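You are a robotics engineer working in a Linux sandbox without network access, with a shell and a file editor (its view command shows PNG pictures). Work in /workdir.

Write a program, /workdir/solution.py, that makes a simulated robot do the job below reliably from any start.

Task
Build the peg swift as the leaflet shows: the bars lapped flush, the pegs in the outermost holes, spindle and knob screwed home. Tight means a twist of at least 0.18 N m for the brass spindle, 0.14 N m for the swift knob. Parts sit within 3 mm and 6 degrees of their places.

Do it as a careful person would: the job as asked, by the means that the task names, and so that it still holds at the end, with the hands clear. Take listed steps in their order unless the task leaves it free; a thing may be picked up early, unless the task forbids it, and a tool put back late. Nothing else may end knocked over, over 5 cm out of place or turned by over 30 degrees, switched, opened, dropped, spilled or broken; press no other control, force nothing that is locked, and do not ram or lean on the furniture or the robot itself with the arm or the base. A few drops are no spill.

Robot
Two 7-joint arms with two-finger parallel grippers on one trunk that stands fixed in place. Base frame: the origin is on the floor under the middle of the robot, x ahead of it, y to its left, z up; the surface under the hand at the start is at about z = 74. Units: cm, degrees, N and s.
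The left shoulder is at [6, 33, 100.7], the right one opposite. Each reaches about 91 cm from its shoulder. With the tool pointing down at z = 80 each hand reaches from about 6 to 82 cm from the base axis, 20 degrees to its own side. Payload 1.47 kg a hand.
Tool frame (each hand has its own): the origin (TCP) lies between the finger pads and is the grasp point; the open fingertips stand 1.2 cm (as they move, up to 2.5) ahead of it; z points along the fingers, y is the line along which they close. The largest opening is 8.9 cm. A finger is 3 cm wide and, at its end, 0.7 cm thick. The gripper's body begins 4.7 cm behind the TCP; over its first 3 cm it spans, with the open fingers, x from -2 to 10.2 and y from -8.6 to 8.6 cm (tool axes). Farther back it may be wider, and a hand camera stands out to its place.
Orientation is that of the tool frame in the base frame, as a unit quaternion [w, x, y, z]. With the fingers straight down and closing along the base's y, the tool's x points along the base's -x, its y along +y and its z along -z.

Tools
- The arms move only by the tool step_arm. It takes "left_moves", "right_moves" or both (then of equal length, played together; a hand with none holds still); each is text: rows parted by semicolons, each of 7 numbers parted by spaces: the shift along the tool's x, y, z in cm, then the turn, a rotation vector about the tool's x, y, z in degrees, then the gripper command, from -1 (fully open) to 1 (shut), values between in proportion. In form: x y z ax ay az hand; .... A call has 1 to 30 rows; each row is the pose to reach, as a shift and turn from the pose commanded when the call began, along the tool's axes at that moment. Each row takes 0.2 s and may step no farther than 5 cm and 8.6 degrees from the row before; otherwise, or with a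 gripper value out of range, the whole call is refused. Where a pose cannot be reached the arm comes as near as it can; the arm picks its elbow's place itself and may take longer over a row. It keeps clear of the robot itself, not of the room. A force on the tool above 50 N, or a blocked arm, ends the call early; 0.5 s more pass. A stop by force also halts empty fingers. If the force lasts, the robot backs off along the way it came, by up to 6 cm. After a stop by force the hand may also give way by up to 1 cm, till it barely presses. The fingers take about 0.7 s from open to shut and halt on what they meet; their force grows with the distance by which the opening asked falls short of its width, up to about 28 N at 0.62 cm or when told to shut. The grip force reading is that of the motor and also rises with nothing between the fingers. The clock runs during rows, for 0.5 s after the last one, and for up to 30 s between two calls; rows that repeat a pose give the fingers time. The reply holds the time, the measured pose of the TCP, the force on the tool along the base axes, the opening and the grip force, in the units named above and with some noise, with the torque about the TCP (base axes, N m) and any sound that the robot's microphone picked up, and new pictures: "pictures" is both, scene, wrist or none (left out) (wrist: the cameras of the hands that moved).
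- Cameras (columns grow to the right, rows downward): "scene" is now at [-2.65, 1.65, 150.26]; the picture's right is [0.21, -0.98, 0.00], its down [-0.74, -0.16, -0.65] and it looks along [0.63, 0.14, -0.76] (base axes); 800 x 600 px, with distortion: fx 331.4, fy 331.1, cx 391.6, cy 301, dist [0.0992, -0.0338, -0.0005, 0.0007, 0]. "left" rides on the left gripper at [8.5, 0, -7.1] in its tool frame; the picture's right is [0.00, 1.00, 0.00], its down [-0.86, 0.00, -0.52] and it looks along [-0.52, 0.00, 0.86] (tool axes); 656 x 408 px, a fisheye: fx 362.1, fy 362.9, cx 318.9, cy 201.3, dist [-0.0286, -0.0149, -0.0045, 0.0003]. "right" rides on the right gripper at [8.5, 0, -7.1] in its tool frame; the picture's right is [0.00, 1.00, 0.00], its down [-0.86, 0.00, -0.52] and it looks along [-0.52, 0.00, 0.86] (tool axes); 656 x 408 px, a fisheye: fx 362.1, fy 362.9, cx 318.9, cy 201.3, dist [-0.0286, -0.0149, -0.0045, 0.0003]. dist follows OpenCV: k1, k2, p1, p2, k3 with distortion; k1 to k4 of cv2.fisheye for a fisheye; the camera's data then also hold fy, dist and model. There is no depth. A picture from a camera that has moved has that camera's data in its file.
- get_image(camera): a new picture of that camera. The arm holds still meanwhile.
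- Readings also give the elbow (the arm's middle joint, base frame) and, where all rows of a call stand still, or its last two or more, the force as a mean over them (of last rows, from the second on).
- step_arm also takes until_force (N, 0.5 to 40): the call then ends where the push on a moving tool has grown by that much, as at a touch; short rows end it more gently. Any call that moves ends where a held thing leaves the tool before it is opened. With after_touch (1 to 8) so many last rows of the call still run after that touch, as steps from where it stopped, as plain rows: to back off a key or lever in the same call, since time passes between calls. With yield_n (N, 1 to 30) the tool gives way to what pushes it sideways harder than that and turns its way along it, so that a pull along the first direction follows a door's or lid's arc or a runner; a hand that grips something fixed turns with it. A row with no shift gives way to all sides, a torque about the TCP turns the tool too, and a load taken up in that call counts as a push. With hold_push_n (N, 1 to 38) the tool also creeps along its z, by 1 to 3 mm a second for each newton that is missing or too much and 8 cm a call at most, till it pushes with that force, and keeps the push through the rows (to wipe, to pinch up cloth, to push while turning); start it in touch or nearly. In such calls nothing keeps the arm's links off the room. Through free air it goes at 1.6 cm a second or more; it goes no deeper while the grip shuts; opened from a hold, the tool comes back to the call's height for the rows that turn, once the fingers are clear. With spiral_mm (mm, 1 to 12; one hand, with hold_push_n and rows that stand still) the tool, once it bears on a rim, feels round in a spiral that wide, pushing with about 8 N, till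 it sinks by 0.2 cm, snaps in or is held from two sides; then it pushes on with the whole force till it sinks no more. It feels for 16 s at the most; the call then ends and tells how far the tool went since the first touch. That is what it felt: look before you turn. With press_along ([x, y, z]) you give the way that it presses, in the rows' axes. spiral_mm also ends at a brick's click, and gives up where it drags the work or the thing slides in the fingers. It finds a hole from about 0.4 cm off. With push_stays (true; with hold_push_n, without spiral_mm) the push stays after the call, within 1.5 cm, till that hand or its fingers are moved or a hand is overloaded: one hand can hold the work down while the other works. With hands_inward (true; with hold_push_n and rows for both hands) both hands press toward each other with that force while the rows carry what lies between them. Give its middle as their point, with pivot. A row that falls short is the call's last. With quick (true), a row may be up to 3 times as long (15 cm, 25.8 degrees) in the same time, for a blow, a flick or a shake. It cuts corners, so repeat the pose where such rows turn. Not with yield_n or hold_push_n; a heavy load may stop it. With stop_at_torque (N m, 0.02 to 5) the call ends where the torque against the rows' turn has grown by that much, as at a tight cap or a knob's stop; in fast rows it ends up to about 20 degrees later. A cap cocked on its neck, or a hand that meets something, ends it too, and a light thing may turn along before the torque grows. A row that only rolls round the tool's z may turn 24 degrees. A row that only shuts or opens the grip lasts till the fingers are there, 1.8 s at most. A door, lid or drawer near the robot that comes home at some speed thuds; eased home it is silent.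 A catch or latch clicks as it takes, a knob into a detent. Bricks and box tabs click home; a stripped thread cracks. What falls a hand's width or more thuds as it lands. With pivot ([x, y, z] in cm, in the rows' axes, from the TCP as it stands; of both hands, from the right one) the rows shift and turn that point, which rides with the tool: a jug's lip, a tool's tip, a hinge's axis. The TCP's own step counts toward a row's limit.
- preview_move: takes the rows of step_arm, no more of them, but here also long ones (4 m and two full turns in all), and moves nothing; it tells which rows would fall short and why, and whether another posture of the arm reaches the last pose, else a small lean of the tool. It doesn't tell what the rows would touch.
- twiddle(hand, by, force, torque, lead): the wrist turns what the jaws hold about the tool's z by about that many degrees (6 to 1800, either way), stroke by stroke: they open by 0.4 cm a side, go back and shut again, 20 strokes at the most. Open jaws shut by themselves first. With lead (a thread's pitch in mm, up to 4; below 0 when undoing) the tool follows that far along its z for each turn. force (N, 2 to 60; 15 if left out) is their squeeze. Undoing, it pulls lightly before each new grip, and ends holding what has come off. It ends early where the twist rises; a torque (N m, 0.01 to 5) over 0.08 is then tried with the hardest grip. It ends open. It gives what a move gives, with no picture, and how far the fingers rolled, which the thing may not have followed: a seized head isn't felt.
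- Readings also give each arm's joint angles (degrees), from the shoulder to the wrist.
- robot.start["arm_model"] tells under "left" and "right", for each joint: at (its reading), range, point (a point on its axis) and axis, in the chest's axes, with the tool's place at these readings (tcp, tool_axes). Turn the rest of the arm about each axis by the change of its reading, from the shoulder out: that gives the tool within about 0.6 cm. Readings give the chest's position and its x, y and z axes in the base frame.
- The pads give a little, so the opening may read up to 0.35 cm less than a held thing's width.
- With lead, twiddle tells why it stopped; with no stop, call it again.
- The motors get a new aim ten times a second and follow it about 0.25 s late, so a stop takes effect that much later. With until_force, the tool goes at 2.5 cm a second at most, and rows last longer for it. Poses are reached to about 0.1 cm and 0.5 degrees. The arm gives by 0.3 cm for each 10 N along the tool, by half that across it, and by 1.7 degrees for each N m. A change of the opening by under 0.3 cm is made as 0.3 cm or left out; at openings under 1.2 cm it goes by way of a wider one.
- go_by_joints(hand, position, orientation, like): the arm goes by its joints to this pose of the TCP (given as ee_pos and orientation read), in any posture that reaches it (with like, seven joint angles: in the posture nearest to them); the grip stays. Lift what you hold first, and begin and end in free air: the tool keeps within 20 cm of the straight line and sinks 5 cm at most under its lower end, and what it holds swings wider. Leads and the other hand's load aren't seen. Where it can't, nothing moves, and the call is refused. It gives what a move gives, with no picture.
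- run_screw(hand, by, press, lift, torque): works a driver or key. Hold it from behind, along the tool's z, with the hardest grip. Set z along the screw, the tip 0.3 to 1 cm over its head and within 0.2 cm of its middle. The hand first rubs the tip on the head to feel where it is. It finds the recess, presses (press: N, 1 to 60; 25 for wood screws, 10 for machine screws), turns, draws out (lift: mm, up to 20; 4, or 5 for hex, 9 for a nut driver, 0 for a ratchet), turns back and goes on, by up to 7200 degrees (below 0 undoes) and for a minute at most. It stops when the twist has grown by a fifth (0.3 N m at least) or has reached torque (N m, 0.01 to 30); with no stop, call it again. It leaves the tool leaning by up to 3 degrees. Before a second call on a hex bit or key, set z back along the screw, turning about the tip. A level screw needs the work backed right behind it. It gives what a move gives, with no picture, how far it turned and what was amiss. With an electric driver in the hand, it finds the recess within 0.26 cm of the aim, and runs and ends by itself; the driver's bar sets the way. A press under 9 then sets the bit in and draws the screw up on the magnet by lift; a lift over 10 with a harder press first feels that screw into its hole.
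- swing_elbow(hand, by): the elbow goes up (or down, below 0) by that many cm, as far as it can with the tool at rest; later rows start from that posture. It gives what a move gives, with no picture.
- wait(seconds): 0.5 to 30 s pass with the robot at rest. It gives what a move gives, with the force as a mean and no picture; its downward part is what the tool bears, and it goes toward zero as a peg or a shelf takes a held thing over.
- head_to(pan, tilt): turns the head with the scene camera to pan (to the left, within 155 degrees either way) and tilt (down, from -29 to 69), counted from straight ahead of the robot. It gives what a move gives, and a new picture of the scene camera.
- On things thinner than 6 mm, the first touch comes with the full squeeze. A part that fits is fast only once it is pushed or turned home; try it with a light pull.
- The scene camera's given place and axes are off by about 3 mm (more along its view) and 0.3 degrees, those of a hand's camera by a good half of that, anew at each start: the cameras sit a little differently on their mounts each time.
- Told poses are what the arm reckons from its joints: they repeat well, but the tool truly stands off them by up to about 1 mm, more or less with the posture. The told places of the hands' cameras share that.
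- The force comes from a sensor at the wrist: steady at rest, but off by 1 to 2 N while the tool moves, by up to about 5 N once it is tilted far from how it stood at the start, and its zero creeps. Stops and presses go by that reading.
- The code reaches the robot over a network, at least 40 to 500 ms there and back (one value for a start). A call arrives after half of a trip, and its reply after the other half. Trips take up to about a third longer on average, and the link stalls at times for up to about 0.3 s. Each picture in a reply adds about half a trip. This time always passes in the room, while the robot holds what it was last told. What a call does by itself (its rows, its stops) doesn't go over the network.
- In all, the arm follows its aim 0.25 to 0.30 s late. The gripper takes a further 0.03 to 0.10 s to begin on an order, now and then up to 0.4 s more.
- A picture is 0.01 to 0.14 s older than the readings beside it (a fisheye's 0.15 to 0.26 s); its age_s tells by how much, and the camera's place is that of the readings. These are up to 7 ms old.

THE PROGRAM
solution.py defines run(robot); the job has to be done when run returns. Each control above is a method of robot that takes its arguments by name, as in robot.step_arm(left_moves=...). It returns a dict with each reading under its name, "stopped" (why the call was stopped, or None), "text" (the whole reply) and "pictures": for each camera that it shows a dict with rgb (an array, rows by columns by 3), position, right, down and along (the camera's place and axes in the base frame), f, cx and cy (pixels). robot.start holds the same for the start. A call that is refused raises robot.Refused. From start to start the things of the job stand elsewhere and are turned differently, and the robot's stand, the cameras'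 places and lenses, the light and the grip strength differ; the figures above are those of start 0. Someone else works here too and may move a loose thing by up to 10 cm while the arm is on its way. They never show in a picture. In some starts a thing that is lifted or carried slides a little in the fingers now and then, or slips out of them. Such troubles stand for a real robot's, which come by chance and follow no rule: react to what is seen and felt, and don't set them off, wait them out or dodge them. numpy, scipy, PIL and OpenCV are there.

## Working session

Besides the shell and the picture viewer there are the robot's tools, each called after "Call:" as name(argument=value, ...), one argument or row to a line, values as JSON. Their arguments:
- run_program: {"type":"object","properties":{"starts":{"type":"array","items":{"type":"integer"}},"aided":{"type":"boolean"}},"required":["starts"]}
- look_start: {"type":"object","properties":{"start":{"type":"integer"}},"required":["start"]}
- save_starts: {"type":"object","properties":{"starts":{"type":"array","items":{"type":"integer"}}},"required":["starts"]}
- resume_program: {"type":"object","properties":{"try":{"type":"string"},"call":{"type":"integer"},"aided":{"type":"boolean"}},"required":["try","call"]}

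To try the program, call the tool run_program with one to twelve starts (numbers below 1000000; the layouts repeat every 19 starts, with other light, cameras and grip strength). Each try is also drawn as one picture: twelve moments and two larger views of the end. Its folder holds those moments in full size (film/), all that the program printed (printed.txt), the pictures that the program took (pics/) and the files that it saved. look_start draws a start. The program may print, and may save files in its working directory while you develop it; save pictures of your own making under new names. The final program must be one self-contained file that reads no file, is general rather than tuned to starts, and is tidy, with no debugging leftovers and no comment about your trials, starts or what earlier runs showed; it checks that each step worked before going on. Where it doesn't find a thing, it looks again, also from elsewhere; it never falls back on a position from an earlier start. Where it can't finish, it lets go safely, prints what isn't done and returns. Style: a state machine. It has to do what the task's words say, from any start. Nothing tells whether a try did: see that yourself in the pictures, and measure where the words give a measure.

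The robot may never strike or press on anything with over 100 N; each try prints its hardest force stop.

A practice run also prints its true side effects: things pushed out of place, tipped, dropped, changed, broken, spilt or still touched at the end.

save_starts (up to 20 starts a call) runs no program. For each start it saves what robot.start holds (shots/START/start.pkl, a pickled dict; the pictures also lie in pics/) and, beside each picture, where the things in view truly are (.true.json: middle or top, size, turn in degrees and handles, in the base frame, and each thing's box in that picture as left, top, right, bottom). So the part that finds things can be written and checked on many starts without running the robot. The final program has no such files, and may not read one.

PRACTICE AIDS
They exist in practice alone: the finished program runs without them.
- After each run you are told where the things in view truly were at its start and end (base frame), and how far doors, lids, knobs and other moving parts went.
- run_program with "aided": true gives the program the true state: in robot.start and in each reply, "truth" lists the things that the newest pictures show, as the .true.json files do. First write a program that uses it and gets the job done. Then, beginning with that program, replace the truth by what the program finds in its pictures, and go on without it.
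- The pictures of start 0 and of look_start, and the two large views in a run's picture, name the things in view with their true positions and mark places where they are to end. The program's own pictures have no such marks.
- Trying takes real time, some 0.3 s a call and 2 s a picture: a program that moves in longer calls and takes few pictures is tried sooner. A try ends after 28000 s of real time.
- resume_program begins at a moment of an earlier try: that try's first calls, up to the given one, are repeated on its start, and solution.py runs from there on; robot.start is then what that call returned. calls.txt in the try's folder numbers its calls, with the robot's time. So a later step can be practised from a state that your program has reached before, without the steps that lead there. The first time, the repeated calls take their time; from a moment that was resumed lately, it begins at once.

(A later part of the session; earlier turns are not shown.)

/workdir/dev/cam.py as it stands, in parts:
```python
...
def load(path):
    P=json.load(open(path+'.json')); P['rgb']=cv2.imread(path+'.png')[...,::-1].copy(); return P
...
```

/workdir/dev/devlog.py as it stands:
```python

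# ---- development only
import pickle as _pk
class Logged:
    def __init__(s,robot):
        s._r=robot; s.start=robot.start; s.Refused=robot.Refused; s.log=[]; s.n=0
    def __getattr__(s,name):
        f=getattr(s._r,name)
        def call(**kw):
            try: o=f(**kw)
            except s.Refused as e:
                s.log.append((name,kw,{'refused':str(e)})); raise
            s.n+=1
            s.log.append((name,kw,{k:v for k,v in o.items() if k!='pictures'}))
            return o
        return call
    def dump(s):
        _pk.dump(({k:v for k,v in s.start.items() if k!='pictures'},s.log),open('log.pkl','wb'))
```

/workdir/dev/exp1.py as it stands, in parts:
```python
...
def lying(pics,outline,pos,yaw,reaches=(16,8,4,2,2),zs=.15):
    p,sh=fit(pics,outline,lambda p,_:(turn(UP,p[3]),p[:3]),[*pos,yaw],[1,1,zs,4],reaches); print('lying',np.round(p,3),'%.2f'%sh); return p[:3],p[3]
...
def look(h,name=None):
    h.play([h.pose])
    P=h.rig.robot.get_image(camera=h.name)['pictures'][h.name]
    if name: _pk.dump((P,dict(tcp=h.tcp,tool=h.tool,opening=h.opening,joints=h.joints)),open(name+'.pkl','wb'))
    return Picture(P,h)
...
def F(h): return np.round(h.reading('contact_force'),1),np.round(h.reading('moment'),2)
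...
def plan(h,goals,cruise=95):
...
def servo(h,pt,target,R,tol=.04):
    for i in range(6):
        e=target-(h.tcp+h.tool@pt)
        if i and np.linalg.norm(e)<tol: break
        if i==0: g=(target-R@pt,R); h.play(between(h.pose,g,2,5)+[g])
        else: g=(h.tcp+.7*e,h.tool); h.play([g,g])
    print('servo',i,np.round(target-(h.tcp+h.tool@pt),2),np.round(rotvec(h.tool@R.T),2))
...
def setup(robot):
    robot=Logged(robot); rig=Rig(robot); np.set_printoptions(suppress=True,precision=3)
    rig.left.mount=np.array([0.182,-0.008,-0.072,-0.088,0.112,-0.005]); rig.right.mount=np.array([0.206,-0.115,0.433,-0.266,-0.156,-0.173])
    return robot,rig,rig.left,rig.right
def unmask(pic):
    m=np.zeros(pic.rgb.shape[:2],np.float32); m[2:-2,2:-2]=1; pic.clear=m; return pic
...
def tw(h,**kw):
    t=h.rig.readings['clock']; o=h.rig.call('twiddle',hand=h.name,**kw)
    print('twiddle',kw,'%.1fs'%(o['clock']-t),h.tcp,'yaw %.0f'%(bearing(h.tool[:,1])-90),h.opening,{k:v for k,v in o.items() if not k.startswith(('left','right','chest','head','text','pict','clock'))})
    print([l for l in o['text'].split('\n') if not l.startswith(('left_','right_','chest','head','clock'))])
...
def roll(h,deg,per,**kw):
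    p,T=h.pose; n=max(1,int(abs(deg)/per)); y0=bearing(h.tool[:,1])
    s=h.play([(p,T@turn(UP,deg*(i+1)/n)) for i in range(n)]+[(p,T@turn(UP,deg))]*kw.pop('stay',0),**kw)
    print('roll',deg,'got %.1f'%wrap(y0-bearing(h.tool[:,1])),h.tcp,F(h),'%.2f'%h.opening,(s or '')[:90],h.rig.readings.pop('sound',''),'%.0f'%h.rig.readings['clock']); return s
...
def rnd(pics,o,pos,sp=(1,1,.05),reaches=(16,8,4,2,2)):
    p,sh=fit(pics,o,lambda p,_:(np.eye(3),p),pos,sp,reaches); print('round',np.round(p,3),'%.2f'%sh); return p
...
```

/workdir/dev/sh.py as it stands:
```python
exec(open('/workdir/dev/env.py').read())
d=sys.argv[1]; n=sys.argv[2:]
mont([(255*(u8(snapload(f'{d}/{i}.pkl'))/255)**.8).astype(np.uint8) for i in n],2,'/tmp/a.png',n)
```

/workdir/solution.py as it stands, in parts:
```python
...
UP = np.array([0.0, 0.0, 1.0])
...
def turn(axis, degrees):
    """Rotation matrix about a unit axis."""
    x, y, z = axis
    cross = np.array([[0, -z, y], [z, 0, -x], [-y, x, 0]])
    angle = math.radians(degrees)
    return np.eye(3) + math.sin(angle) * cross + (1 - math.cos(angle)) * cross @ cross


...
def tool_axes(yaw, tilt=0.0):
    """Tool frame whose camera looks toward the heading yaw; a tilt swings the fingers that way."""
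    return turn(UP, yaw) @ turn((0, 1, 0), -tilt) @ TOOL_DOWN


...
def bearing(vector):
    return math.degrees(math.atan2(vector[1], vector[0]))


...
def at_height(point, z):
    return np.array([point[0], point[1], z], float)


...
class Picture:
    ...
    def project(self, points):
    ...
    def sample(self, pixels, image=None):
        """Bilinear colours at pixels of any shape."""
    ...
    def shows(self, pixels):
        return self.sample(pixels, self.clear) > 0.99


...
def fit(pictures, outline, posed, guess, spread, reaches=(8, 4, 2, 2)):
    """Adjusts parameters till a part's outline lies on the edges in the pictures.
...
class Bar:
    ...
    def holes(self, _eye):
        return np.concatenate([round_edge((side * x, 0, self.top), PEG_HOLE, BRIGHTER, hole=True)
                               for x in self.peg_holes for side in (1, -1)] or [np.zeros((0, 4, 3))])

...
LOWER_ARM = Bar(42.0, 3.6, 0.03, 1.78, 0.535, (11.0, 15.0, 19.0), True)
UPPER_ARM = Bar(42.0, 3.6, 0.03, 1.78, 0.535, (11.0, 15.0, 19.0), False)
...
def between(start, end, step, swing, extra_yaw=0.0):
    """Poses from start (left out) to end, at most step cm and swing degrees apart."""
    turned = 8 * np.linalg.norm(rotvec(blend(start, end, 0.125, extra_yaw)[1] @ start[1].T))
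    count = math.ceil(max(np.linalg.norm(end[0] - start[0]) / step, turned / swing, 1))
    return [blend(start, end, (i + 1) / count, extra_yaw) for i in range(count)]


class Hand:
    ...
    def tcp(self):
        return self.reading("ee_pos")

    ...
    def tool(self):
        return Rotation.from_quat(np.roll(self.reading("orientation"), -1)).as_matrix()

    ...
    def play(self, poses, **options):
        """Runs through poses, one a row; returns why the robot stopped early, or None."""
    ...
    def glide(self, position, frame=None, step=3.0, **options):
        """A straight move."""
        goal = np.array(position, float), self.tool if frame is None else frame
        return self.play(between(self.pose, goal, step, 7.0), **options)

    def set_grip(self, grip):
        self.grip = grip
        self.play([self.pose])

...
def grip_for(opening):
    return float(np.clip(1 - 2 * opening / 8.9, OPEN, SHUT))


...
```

View /tmp/a.png

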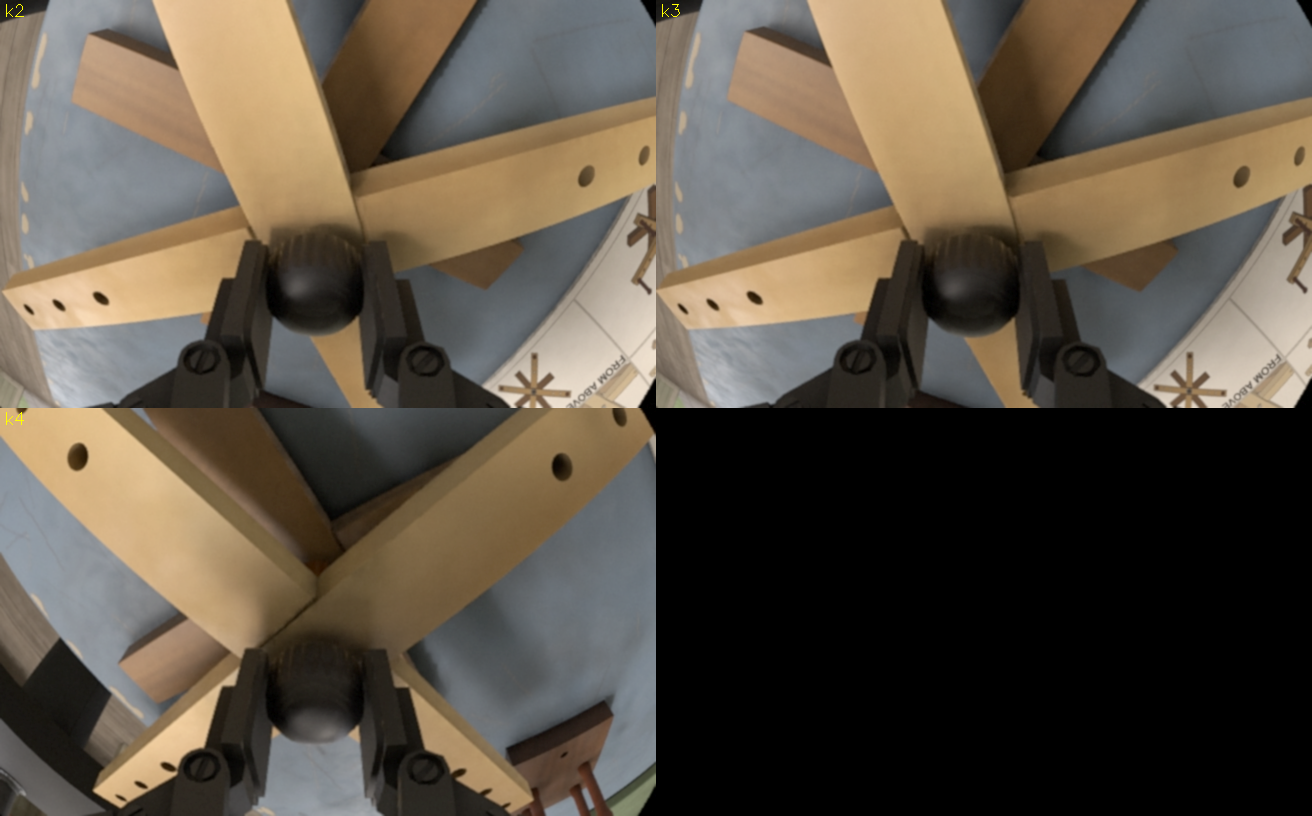

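View /workdir/runs/016_start8/film.png

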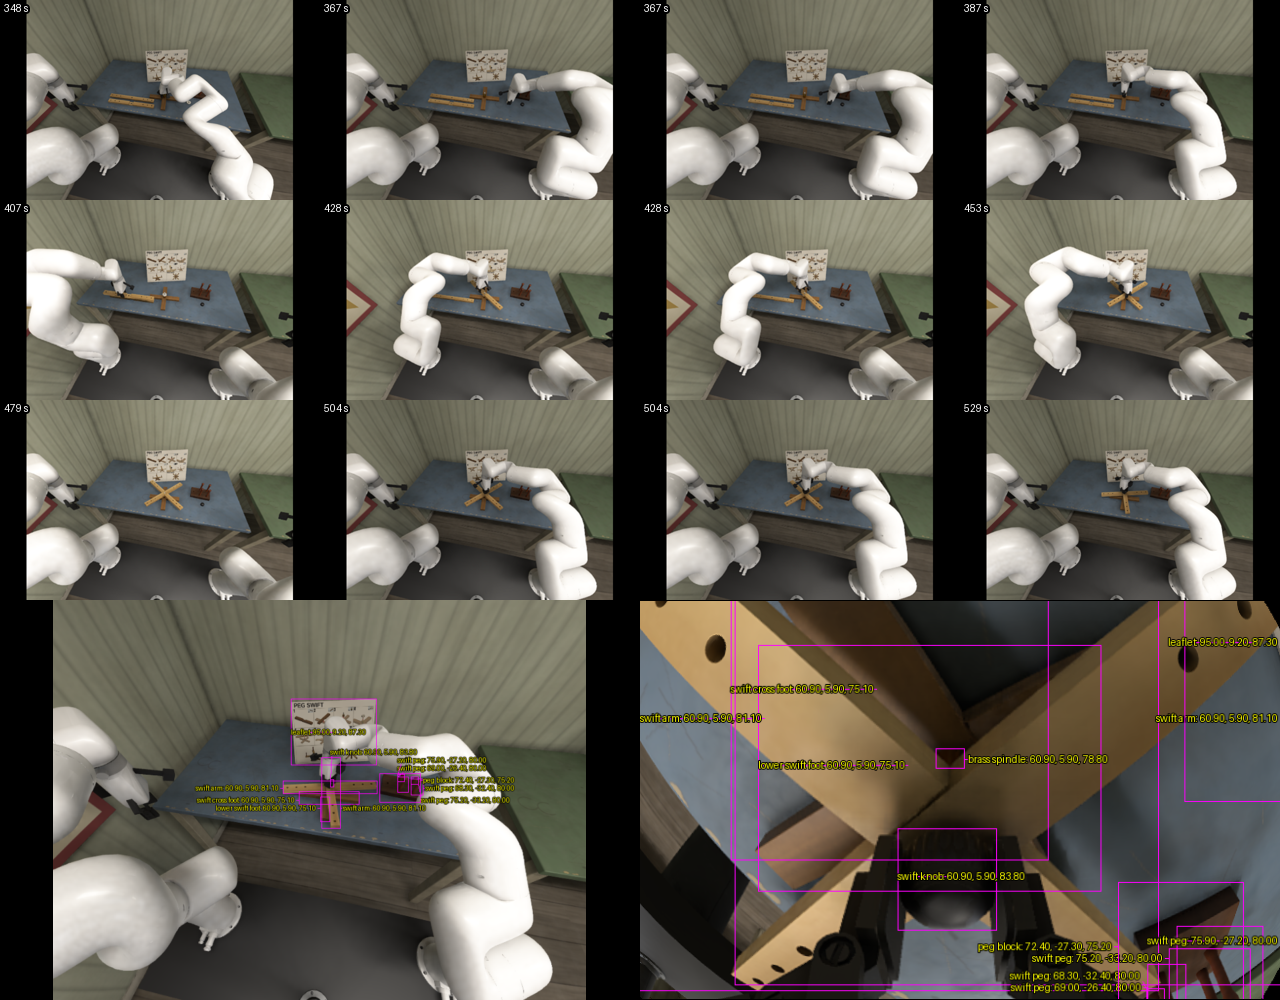

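```bash
cd /workdir; cat >> dev/exp1.py <<'EOF'
def txt(rig): print([l for l in rig.readings['text'].split('\n') if not l.startswith(('left_','right_','chest','head','clock'))])
def armholes(eye):
    T=turn(UP,90); o=UPPER_ARM.holes(None); o[:,:3]=o[:,:3]@T.T
    return np.concatenate([LOWER_ARM.holes(None),o])
def armyaw(pic,base):
    best=[]
    for y in np.arange(0,90,1.):
        T=turn(UP,y); pts=np.array([(s*x,0,7.95) for x in (11,15,19) for s in (1,-1)]+[(0,s*x,7.95) for x in (11,15,19) for s in (1,-1)])@T.T+base
        a=pic.project(pts); ok=pic.shows(a)
        ring=np.mean([pic.sample(pic.project(pts+d))[:,0] for d in ((1,0,0),(-1,0,0),(0,1,0),(0,-1,0))],0)
        best.append(((ring-pic.sample(a)[:,0])*ok).sum())
    y=float(np.argmax(best))
    p,sh=fit([pic],armholes,lambda p,_:(turn(UP,p[3]),p[:3]),[*(base+6.17*UP),y],[.2,.2,.1,2],(4,2,2)); print('arms',np.round(p-[*base,0],2),'%.2f'%sh); return p[3]
EOF
cat dev/src/*.py dev/devlog.py dev/exp1.py > solution.py; cat >> solution.py <<'EOF'
def run(robot):
    robot,rig,L,R=setup(robot); R.grip=1
    try:
        base,byaw=np.array([60.85,5.88,73.93]),1
        print(R.tcp,R.joints,F(R))
        armyaw(look(R),base)
        R.set_grip(grip_for(4.6)); armyaw(look(R,'k5'),base)
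        rig.call('wait',seconds=3); armyaw(look(R),base)
        for k in range(14):
            R.set_grip(grip_for(4.6))
            p=R.tcp.copy(); p[:2]=base[:2]
            y=bearing(R.tool[:,1])-90
            R.play(between(R.pose,(p,tool_axes(-20)),2,8)+[(p,tool_axes(-20))])
            pic=look(R,'s%d'%k); armyaw(pic,base); base,byaw=lying([pic],cross,base,byaw,(6,4,2,2),zs=.01)
            w=rnd([unmask(pic)],knob,base+(R.tcp[2]-2.5-base[2])*UP,(.1,.1,.3),(6,3,2,2))
            R.set_grip(1); print(F(R))
            s=roll(R,150,5,hold_push_n=4,stop_at_torque=.12)
            if s: break
        armyaw(look(R,'k6'),base)
    finally: robot.dump()
EOF
tail -3 runs/016_start8/calls.txt
```

```text
276 525.6 s step_arm
277 525.8 s get_image
278 528.5 s step_arm
```

Call:
resume_program(
  try="runs/016_start8",
  call=278,
)

```text
start 8: the program ran to its end; ended at 618 s after 40 calls; force stops 0; side effects: sw arm1 is still touched; sw knob is still touched; picture: runs/017_start8/film.png
truly, at the start (base frame, cm): 
truly, at the end (base frame, cm): lower swift foot middle [61.2, 5.8, 75.1], turned 180.0 degrees; swift cross foot middle [61.1, 5.8, 75.1], turned -90.0 degrees; swift arm middle [61.2, 5.9, 81.1], turned 153.0 degrees; swift arm middle [61.2, 5.9, 81.1], turned -116.0 degrees; swift peg middle [69.0, -26.4, 80.0], turned -97.0 degrees; swift peg middle [75.9, -27.2, 80.0], turned -97.0 degrees; swift peg middle [68.3, -32.4, 80.0], turned -97.0 degrees; swift peg middle [75.2, -33.2, 80.0], turned -97.0 degrees; brass spindle middle [61.2, 5.8, 78.8], turned 175.0 degrees; swift knob middle [61.1, 5.8, 83.6], turned -143.0 degrees; leaflet middle [95.0, 9.2, 87.3], turned -75.0 degrees; peg block middle [72.4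, -27.3, 75.2], turned -97.0 degrees
[60.86  5.77 85.28] [ 27.6  48.   12.6  66.4 -10.3  66.6 -20. ] (array([-0.6, -0.3,  0.2]), array([ 0.01, -0.03,  0.01]))
arms [ 0.04 -0.05  6.16 14.08] 0.95
arms [ 0.03 -0.05  6.16 14.15] 0.88
arms [ 0.03 -0.05  6.17 14.16] 0.88
arms [ 0.05 -0.04  6.21 14.19] 0.92
lying [60.944  5.726 73.91   1.179] 0.39
round [60.947  5.817 82.73 ] 0.56
(array([-0.8, -0.7,  0.4]), array([ 0.  , -0.03, -0.01]))
roll 150 got 149.8 [60.94  5.91 85.21] (array([-2.6, -2. ,  4.2]), array([-0.04, -0.01,  0.03])) 3.16   552
arms [-0.04  0.15  6.22 14.09] 0.93
lying [60.944  5.807 73.891  1.146] 0.40
round [60.804  5.973 82.847] 0.67
(array([-0.2,  1.2,  0.1]), array([-0.05, -0.09,  0.01]))
roll 150 got 149.8 [60.89  5.83 84.95] (array([-1.9,  0.8,  3.9]), array([-0.09, -0.02,  0.02])) 3.03   568
arms [-0.02  0.02  6.26 13.45] 0.91
lying [60.969  5.713 73.873  1.136] 0.40
round [60.887  5.888 82.694] 0.52
(array([-0.4,  0.9,  0.5]), array([-0.03, -0.08,  0.02]))
roll 150 got 149.6 [60.9   5.83 84.65] (array([-4.2,  0.1,  3.5]), array([ 0.01, -0.07,  0.03])) 3.09   584
arms [-0.05  0.13  6.28 13.27] 0.91
lying [60.969  5.738 73.866  1.115] 0.41
round [61.044  5.835 82.02 ] 0.17
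(array([-0.6,  1. ,  2.6]), array([-0.06, -0.07,  0.  ]))
roll 150 got 149.6 [60.83  5.8  84.43] (array([-4.8,  1.7,  4.6]), array([-0.13,  0.1 ,  0.07])) 3.13   601
arms [ 0.04  0.07  6.29 35.91] 0.90
lying [60.985  5.787 73.879  0.947] 0.42
round [61.109  5.79  81.784] 0.27
(array([-0.2,  1.9,  3.7]), array([ 0.01, -0.07,  0.02]))
roll 150 got 72.8 [61.13  5.52 84.43] (array([0. , 0.8, 1. ]), array([-0.02, -0.01, -0.07])) 3.16 stopped in row 16 (right hand): the torque grew by the amount asked; the commanded pose is  617
arms [ 0.29  0.03  6.28 62.73] 1.00
```

```bash
cd /workdir; cat > dev/lg.py <<'EOF'
import pickle,sys,numpy as np
np.set_printoptions(precision=2,suppress=True,linewidth=200)
st,log=pickle.load(open(sys.argv[1]+'/log.pkl','rb'))
a=int(sys.argv[2]) if len(sys.argv)>2 else 0; b=int(sys.argv[3]) if len(sys.argv)>3 else 10**6
n=0
for name,kw,o in log:
    if 'refused' not in o: n+=1
    if not a<=n<=b: continue
    h='left' if 'left_moves' in kw or kw.get('hand')=='left' or kw.get('camera')=='left' else 'right'
    opt={k:v for k,v in kw.items() if not k.endswith('moves') and k not in('orientation','like')}
    rows=len(kw.get(h+'_moves','').split(';'))
    if 'refused' in o: print(n,name,'REFUSED',o['refused'][:200]); continue
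    if h+'_ee_pos' not in o: print(n,name,opt); continue
    print(n,name[:4],h[0],rows,opt,'t%.1f'%o['clock'],np.array(o[h+'_ee_pos']),np.array(o[h+'_contact_force']),np.array(o[h+'_moment']),o[h+'_grip_width'],o[h+'_grasp_force'],(o['stopped'] or '')[:70],o.get('sound',''))
EOF
python dev/lg.py runs/017_start8; python dev/lg.py runs/016_start8; python dev/sh.py runs/017_start8 s0 s1 s2 s3 s4 k6
```

```text
1 step r 1 {} t529.5 [60.86  5.77 85.28] [-0.5 -0.4  0.2] [ 0.02 -0.02  0.01] 3.03 22.0  
2 get_image {'camera': 'right'}
3 step r 1 {} t531.1 [60.85  5.69 85.26] [-0.2  0.3 -0.1] [-0.03 -0.01 -0.01] 4.56 0.1  
4 step r 1 {} t532.1 [60.85  5.68 85.25] [-0.3  0.3  0. ] [-0.03 -0.03 -0.02] 4.56 0.1  
5 get_image {'camera': 'right'}
6 wait r 1 {'seconds': 3} t536.2 [60.85  5.69 85.25] [-0.1  0.3 -0.1] [-0.03  0.   -0.01] 4.56 0.0  
7 step r 1 {} t537.1 [60.85  5.68 85.25] [-0.3  0.3  0.1] [-0.03 -0.03 -0.01] 4.56 0.0  
8 get_image {'camera': 'right'}
9 step r 1 {} t538.4 [60.85  5.68 85.25] [-0.2  0.2 -0.1] [-0.02 -0.02 -0.01] 4.56 0.1  
10 step r 14 {} t542.0 [60.93  5.94 85.25] [-0.5  0.3 -0.2] [-0.04 -0.08  0.  ] 4.56 0.0  
11 step r 1 {} t543.0 [60.94  5.93 85.26] [-0.4  0.3 -0.3] [-0.03 -0.06  0.  ] 4.56 0.1  
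12 get_image {'camera': 'right'}
13 step r 1 {} t544.8 [60.93  5.91 85.26] [-0.8 -0.7  0.4] [ 0.   -0.03 -0.01] 3.16 21.6  
14 step r 30 {'hold_push_n': 4, 'stop_at_torque': 0.12} t552.3 [60.94  5.91 85.21] [-2.6 -2.   4.2] [-0.04 -0.01  0.03] 3.16 21.9  
15 step r 1 {} t553.9 [60.93  5.9  85.21] [-0.5 -0.2 -0.1] [ 0.05 -0.08  0.  ] 4.56 0.1  
16 step r 20 {} t558.6 [60.93  5.79 84.98] [-0.6  0.5  0.2] [-0.07 -0.09  0.  ] 4.56 0.1  
17 step r 1 {} t559.5 [60.94  5.77 84.97] [-0.7  0.5  0.3] [-0.07 -0.11  0.01] 4.56 0.2  
18 get_image {'camera': 'right'}
19 step r 1 {} t561.1 [60.94  5.8  84.99] [-0.2  1.2  0.1] [-0.05 -0.09  0.01] 3.03 22.2  
20 step r 30 {'hold_push_n': 4, 'stop_at_torque': 0.12} t567.9 [60.89  5.83 84.95] [-1.9  0.8  3.9] [-0.09 -0.02  0.02] 3.03 22.0  
21 step r 1 {} t569.4 [60.89  5.82 84.95] [-0.6  0.5  0.1] [-0.06 -0.09  0.  ] 4.56 0.1  
22 step r 20 {} t574.2 [60.96  5.76 84.68] [-0.5  0.5  0.2] [-0.07 -0.08  0.01] 4.56 0.0  
23 step r 1 {} t575.1 [60.98  5.76 84.69] [-0.5  0.3  0.1] [-0.03 -0.08  0.01] 4.56 0.0  
24 get_image {'camera': 'right'}
25 step r 1 {} t576.9 [60.97  5.78 84.7 ] [-0.4  0.9  0.5] [-0.03 -0.08  0.02] 3.09 22.1  
26 step r 30 {'hold_push_n': 4, 'stop_at_torque': 0.12} t583.6 [60.9   5.83 84.65] [-4.2  0.1  3.5] [ 0.01 -0.07  0.03] 3.09 21.8  
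27 step r 1 {} t585.1 [60.91  5.82 84.65] [-0.7  0.2  0.2] [-0.01 -0.1   0.01] 4.56 0.1  
28 step r 20 {} t589.9 [61.09  5.62 84.4 ] [-0.5  0.2  0. ] [-0.02 -0.07  0.  ] 4.56 0.0  
29 step r 1 {} t590.8 [61.09  5.63 84.4 ] [-0.6  0.2  0. ] [-0.01 -0.07  0.  ] 4.56 0.0  
30 get_image {'camera': 'right'}
31 step r 1 {} t592.4 [61.09  5.69 84.49] [-0.6  1.   2.6] [-0.06 -0.07  0.  ] 3.16 21.6  
32 step r 30 {'hold_push_n': 4, 'stop_at_torque': 0.12} t600.8 [60.83  5.8  84.43] [-4.8  1.7  4.6] [-0.13  0.1   0.07] 3.13 21.1  
33 step r 1 {} t602.3 [60.82  5.78 84.41] [-0.5  0.6  0.1] [-0.07 -0.07  0.  ] 4.62 0.1  
34 step r 20 {} t607.8 [61.15  5.61 84.28] [-0.7  0.8  1.8] [-0.02 -0.08 -0.01] 4.62 0.1  
35 step r 1 {} t608.8 [61.15  5.6  84.28] [-0.7  0.9  2. ] [-0.02 -0.07 -0.01] 4.62 0.0  
36 get_image {'camera': 'right'}
37 step r 1 {} t610.5 [61.19  5.68 84.46] [-0.2  1.9  3.7] [ 0.01 -0.07  0.02] 3.16 22.3  
38 step r 30 {'hold_push_n': 4, 'stop_at_torque': 0.12} t616.6 [61.13  5.52 84.43] [0.  0.8 1. ] [-0.02 -0.01 -0.07] 3.16 21.8 stopped in row 16 (right hand): the torque grew by the amount asked; t 
39 step r 1 {} t617.6 [61.13  5.52 84.43] [0.2 0.4 0.5] [ 0.02 -0.01 -0.04] 3.16 22.0  
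40 get_image {'camera': 'right'}
1 step r 1 {} t506.5 [61.17  5.86 86.66] [-0.4 -0.9  2. ] [ 0.14 -0.03  0.  ] 3.03 21.6  
2 wait r 1 {'seconds': 1} t508.2 [60.93  5.77 86.04] [-0.4  0.3  0. ] [-0.03 -0.05 -0.01] 3.03 21.7  
3 step r 16 {'until_force': 5} t510.5 [60.95  5.74 85.31] [-0.1  0.  -1.6] [ 0.   -0.06  0.01] 3.03 21.8 stopped in row 8 (right hand): the force on the tool changed by as muc 
4 step r 8 {'hold_push_n': 6} t512.8 [60.95  5.74 85.31] [-1.  -1.   4.2] [-0.08  0.03  0.02] 3.03 21.8  
5 step r 1 {} t513.8 [60.95  5.74 85.31] [-1.1 -1.1  4.5] [-0.08  0.03  0.01] 3.03 22.4  
6 get_image {'camera': 'right'}
7 step r 10 {'hold_push_n': 6} t516.9 [60.98  5.81 85.31] [-0.6  0.   5.5] [-0.13  0.08 -0.04] 3.03 21.3  
8 step r 6 {'hold_push_n': 6, 'stop_at_torque': 0.12} t518.8 [60.97  5.79 85.3 ] [-1.4 -1.7  6.8] [-0.14  0.08  0.02] 3.03 22.0  
9 step r 6 {'hold_push_n': 6, 'stop_at_torque': 0.12} t520.8 [60.94  5.78 85.29] [-3.1 -3.   6.1] [-0.13  0.06  0.03] 3.03 21.5  
10 step r 6 {'hold_push_n': 6, 'stop_at_torque': 0.12} t522.7 [60.89  5.77 85.29] [-2.9 -2.2  5. ] [-0.08  0.01  0.03] 3.03 21.2  
11 step r 6 {'hold_push_n': 6, 'stop_at_torque': 0.12} t524.6 [60.84  5.8  85.28] [-5.3 -3.5  6.9] [-0.15  0.05  0.02] 3.03 22.1  
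12 step r 1 {} t525.6 [60.84  5.8  85.28] [-5.3 -3.3  7.1] [-0.17  0.05  0.01] 3.03 22.2  
13 get_image {'camera': 'right'}
14 step r 9 {'until_force': 3} t528.5 [60.84  5.77 85.28] [-0.6 -0.3  0.2] [ 0.01 -0.03  0.01] 3.03 22.4 stopped in row 9 (right hand): the force on the tool changed by as muc 
```

View /tmp/a.png

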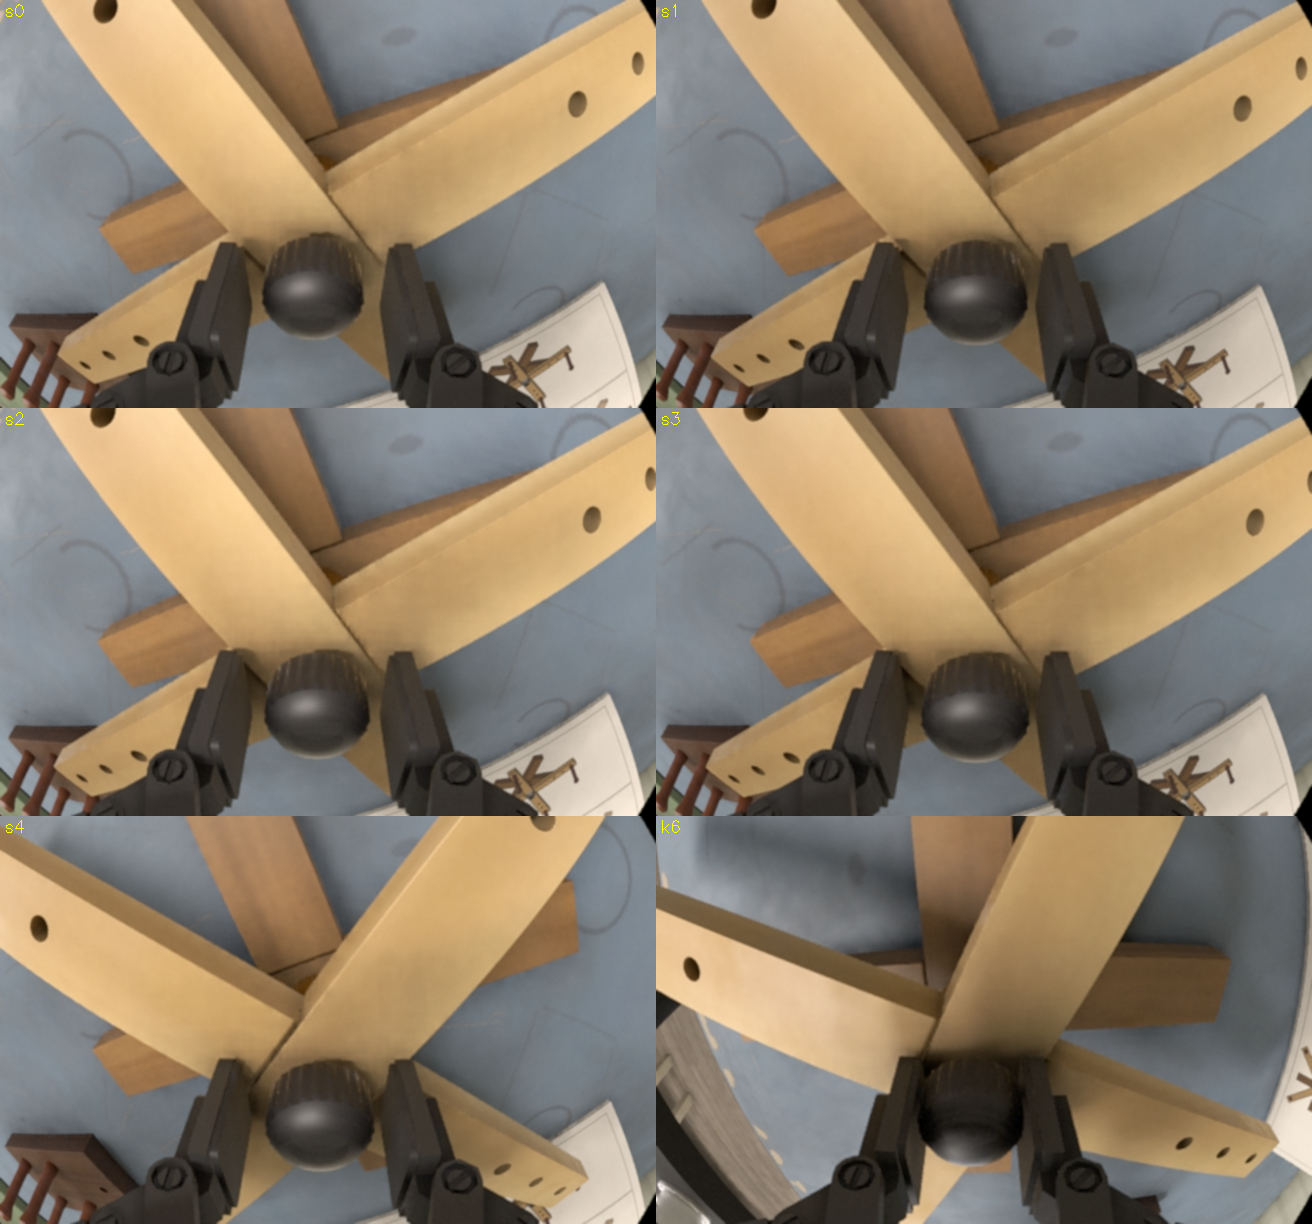

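```bash
cd /workdir; cat dev/src/*.py dev/devlog.py dev/exp1.py > solution.py; cat >> solution.py <<'EOF'
def run(robot):
    robot,rig,L,R=setup(robot); R.grip=grip_for(4.6)
    try:
        base,byaw=np.array([60.9,5.85,73.93]),1
        R.set_grip(grip_for(4.6))
        for k in range(5):
            servo(R,np.zeros(3),at_height(base,R.tcp[2]+3),tool_axes(-60),.1)
            pic=look(R,'s%d'%k); armyaw(pic,base); base,byaw=lying([pic],cross,base,byaw,(6,4,2,2),zs=.01)
            z=R.tcp[2]-3
            w=rnd([unmask(pic)],knob,at_height(base,z-2.6),(.1,.1,.3),(8,4,2,2))
            servo(R,np.zeros(3),at_height(base,z),tool_axes(-60),.06)
            tw(R,by=720,force=15,torque=.2,lead=1.25)
            R.grip=grip_for(4.6)
            if rig.readings['stopped']: break
        servo(R,np.zeros(3),at_height(base,R.tcp[2]+3),tool_axes(-60),.1)
        pic=look(R,'k6'); armyaw(pic,base); base,byaw=lying([pic],cross,base,byaw,(6,4,2,2),zs=.01)
    finally: robot.dump()
EOF
```

```text
(no output)
```

Call:
resume_program(
  try="runs/016_start8",
  call=278,
)

```text
start 8: the program ran to its end; ended at 699 s after 28 calls; force stops 0; side effects: none; picture: runs/018_start8/film.png
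truly, at the start (base frame, cm): 
truly, at the end (base frame, cm): lower swift foot middle [60.9, 5.7, 75.1], turned 176.0 degrees; swift cross foot middle [60.9, 5.7, 75.1], turned -93.0 degrees; swift arm middle [60.9, 5.8, 81.1], turned -123.0 degrees; swift arm middle [60.9, 5.8, 81.1], turned -33.0 degrees; swift peg middle [69.0, -26.4, 80.0], turned -97.0 degrees; swift peg middle [75.9, -27.2, 80.0], turned -97.0 degrees; swift peg middle [68.3, -32.4, 80.0], turned -97.0 degrees; swift peg middle [75.2, -33.2, 80.0], turned -97.0 degrees; brass spindle middle [60.9, 5.7, 78.8], turned 166.0 degrees; swift knob middle [60.9, 5.7, 83.2], turned 119.0 degrees; leaflet middle [95.0, 9.2, 87.3], turned -75.0 degrees; peg block middle [72.4, -27.3, 75.2], turned -97.0 degrees
servo 1 [-0.08  0.    0.04] [-0.1   0.06 -0.26]
arms [ 0.01 -0.    6.2  14.08] 0.99
lying [60.943  5.833 73.914  1.244] 0.39
round [60.899  5.87  82.798] 0.83
servo 1 [-0.01  0.04 -0.02] [0.31 0.08 0.25]
twiddle {'by': 720, 'force': 15, 'torque': 0.2, 'lead': 1.25} 42.1s [60.92  5.77 85.06] yaw -240 4.76 {'stopped': None, 'fingers rolled': 720.0, 'strokes': 5}
['fingers rolled: 720.0', 'strokes: 5']
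servo 4 [ 0.07 -0.03  0.05] [-0.06 -0.11 73.44]
arms [-0.08 -0.03  6.23 11.27] 1.00
lying [60.938  5.822 73.922  1.015] 0.36
round [60.833  5.806 82.646] 0.88
servo 5 [-0.02  0.04 -0.02] [-0.06 -0.11 73.44]
twiddle {'by': 720, 'force': 15, 'torque': 0.2, 'lead': 1.25} 59.0s [60.86  5.69 84.71] yaw -167 4.76 {'stopped': None, 'fingers rolled': 720.0, 'strokes': 6}
['fingers rolled: 720.0', 'strokes: 6']
servo 1 [0.04 0.01 0.06] [ 0.1  -0.06  0.16]
arms [-0.07 -0.1   6.18  8.57] 1.00
lying [60.908  5.632 73.915  0.29 ] 0.33
round [60.849  5.648 82.26 ] 0.80
servo 1 [ 0.02 -0.03 -0.04] [-0.04  0.16  0.1 ]
twiddle {'by': 720, 'force': 15, 'torque': 0.2, 'lead': 1.25} 27.9s [60.91  5.67 84.59] yaw -213 4.76 {'stopped': 'the twist at the wrist rose to the torque asked for', 'fingers rolled': 390.0, 'strokes': 4}
['fingers rolled: 390.0', 'strokes: 4', 'stopped: the twist at the wrist rose to the torque asked for']
servo 1 [ 0.02 -0.02 -0.05] [ 0.1  -0.06 -0.1 ]
arms [-0.04  0.1   6.22 56.94] 1.00
lying [60.884  5.472 73.92  -2.568] 0.43
```

```bash
cd /workdir; cat dev/src/*.py dev/devlog.py dev/exp1.py > solution.py; cat >> solution.py <<'EOF'
def run(robot):
    robot,rig,L,R=setup(robot); R.grip=grip_for(4.6)
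    try:
        base,byaw=np.array([60.9,5.7,73.93]),-3.5
        pic=look(R,'s0'); armyaw(pic,base); base,byaw=lying([pic],cross,base,byaw,(6,4,2,2),zs=.01)
        w=rnd([unmask(pic)],knob,at_height(base,82.2),(.1,.1,.3),(8,4,2,2))
        servo(R,np.zeros(3),at_height(w,85.15),tool_axes(-60),.06)
        R.set_grip(1); print(F(R))
        for k in range(8):
            roll(R,3,1,hold_push_n=8,stay=3)
        pic=look(R,'s1'); armyaw(pic,base); base,byaw=lying([pic],cross,base,byaw,(6,4,2,2),zs=.01)
        R.set_grip(grip_for(4.6)); R.glide(R.tcp+10*UP)
        pic=look(R,'s2'); armyaw(pic,base); base,byaw=lying([pic],cross,base,byaw,(6,4,2,2),zs=.01)
        R.grip=grip_for(4)
        peg=np.array([68.3,-32.4,73.93])
        for i,(d,y,t) in enumerate([((0,0),-100,0),((-5,0),-60,0),((-8,0),0,20),((0,-6),-160,10)]):
            try:
                plan(R,[(peg+(d[0],d[1],16),tool_axes(y,t))],95); look(R,'p%d'%i)
            except Exception as e: print(e)
    finally: robot.dump()
EOF
```

```text
(no output)
```

Call:
resume_program(
  try="runs/018_start8",
  call=306,
)

```text
start 8: the program ran to its end; ended at 745 s after 32 calls; force stops 0; side effects: none; picture: runs/019_start8/film.png
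truly, at the start (base frame, cm): 
truly, at the end (base frame, cm): lower swift foot middle [60.9, 5.8, 75.1], turned 176.0 degrees; swift cross foot middle [60.9, 5.8, 75.1], turned -93.0 degrees; swift arm middle [60.9, 5.8, 81.1], turned -126.0 degrees; swift arm middle [60.9, 5.8, 81.1], turned -36.0 degrees; swift peg middle [69.0, -26.4, 80.0], turned -97.0 degrees; swift peg middle [75.9, -27.2, 80.0], turned -97.0 degrees; swift peg middle [68.3, -32.4, 80.0], turned -97.0 degrees; swift peg middle [75.2, -33.2, 80.0], turned -97.0 degrees; brass spindle middle [60.9, 5.8, 78.8], turned 163.0 degrees; swift knob middle [60.9, 5.8, 83.2], turned 116.0 degrees; peg block middle [72.4, -27.3, 75.2], turned -97.0 degrees
arms [-0.01  0.05  6.2  56.94] 1.00
lying [60.917  5.827 73.926 -2.602] 0.45
round [60.861  5.744 82.212] 0.83
servo 5 [ 0.    0.04 -0.07] [ 0.1  -0.06 -0.1 ]
(array([-0.7,  0.2,  0. ]), array([-0.03, -0.09, -0.02]))
roll 3 got 2.2 [60.86  5.79 85.2 ] (array([-3.7, -2.8,  8.6]), array([-0.15,  0.07,  0.31])) 3.03   711
roll 3 got 2.7 [60.87  5.8  85.19] (array([-3.6, -3. ,  8.6]), array([-0.1 ,  0.11,  0.43])) 3.09   713
roll 3 got 3.5 [60.83  5.83 85.11] (array([-1.8, -1.8,  7.5]), array([-0.06,  0.04,  0.3 ])) 3.13   715
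roll 3 got 2.8 [60.84  5.83 85.07] (array([-4.4, -2.2,  9.3]), array([-0.1 , -0.01,  0.28])) 3.16   717
roll 3 got 3.1 [60.87  5.84 85.05] (array([-2. , -0.7,  8.1]), array([-0.08, -0.01,  0.25])) 3.16   719
roll 3 got 3.0 [60.88  5.84 85.01] (array([-2.2, -0.4,  8.3]), array([-0.05, -0.02,  0.26])) 3.20   721
roll 3 got 3.0 [60.92  5.85 85.  ] (array([-2.3, -0.7,  7.7]), array([-0.06, -0.13,  0.2 ])) 3.20   722
roll 3 got 3.2 [60.93  5.87 84.96] (array([-2.6, -1.4,  9. ]), array([-0.05, -0.09,  0.21])) 3.20   724
arms [ 0.06 -0.03  6.2  53.91] 0.83
lying [60.921  5.648 73.932 -3.144] 0.46
arms [ 0.04  0.11  6.22 53.91] 0.99
lying [60.944  5.579 73.936 -2.967] 0.54
plan [ 68.3  -32.4   89.93] yaw -100 0 [ -1.  33.   2.  82.  -1.  65. -79.] [ -1.9  32.9   3.3  82.7  -1.9  64.4 -78.1] None
plan [ 63.3  -32.4   89.93] yaw -60 0 [  -7.   23.    9.   98.   -4.   59. -117.] [  -7.8   23.4    9.9   97.7   -4.6   59.4 -116.4] None
no plan
plan [ 68.3  -38.4   89.93] yaw -160 0 [  1.  44.  -7.  64.   1.  82. -25.] [  1.6  43.8  -8.5  63.9   1.7  81.8 -25.3] None
```

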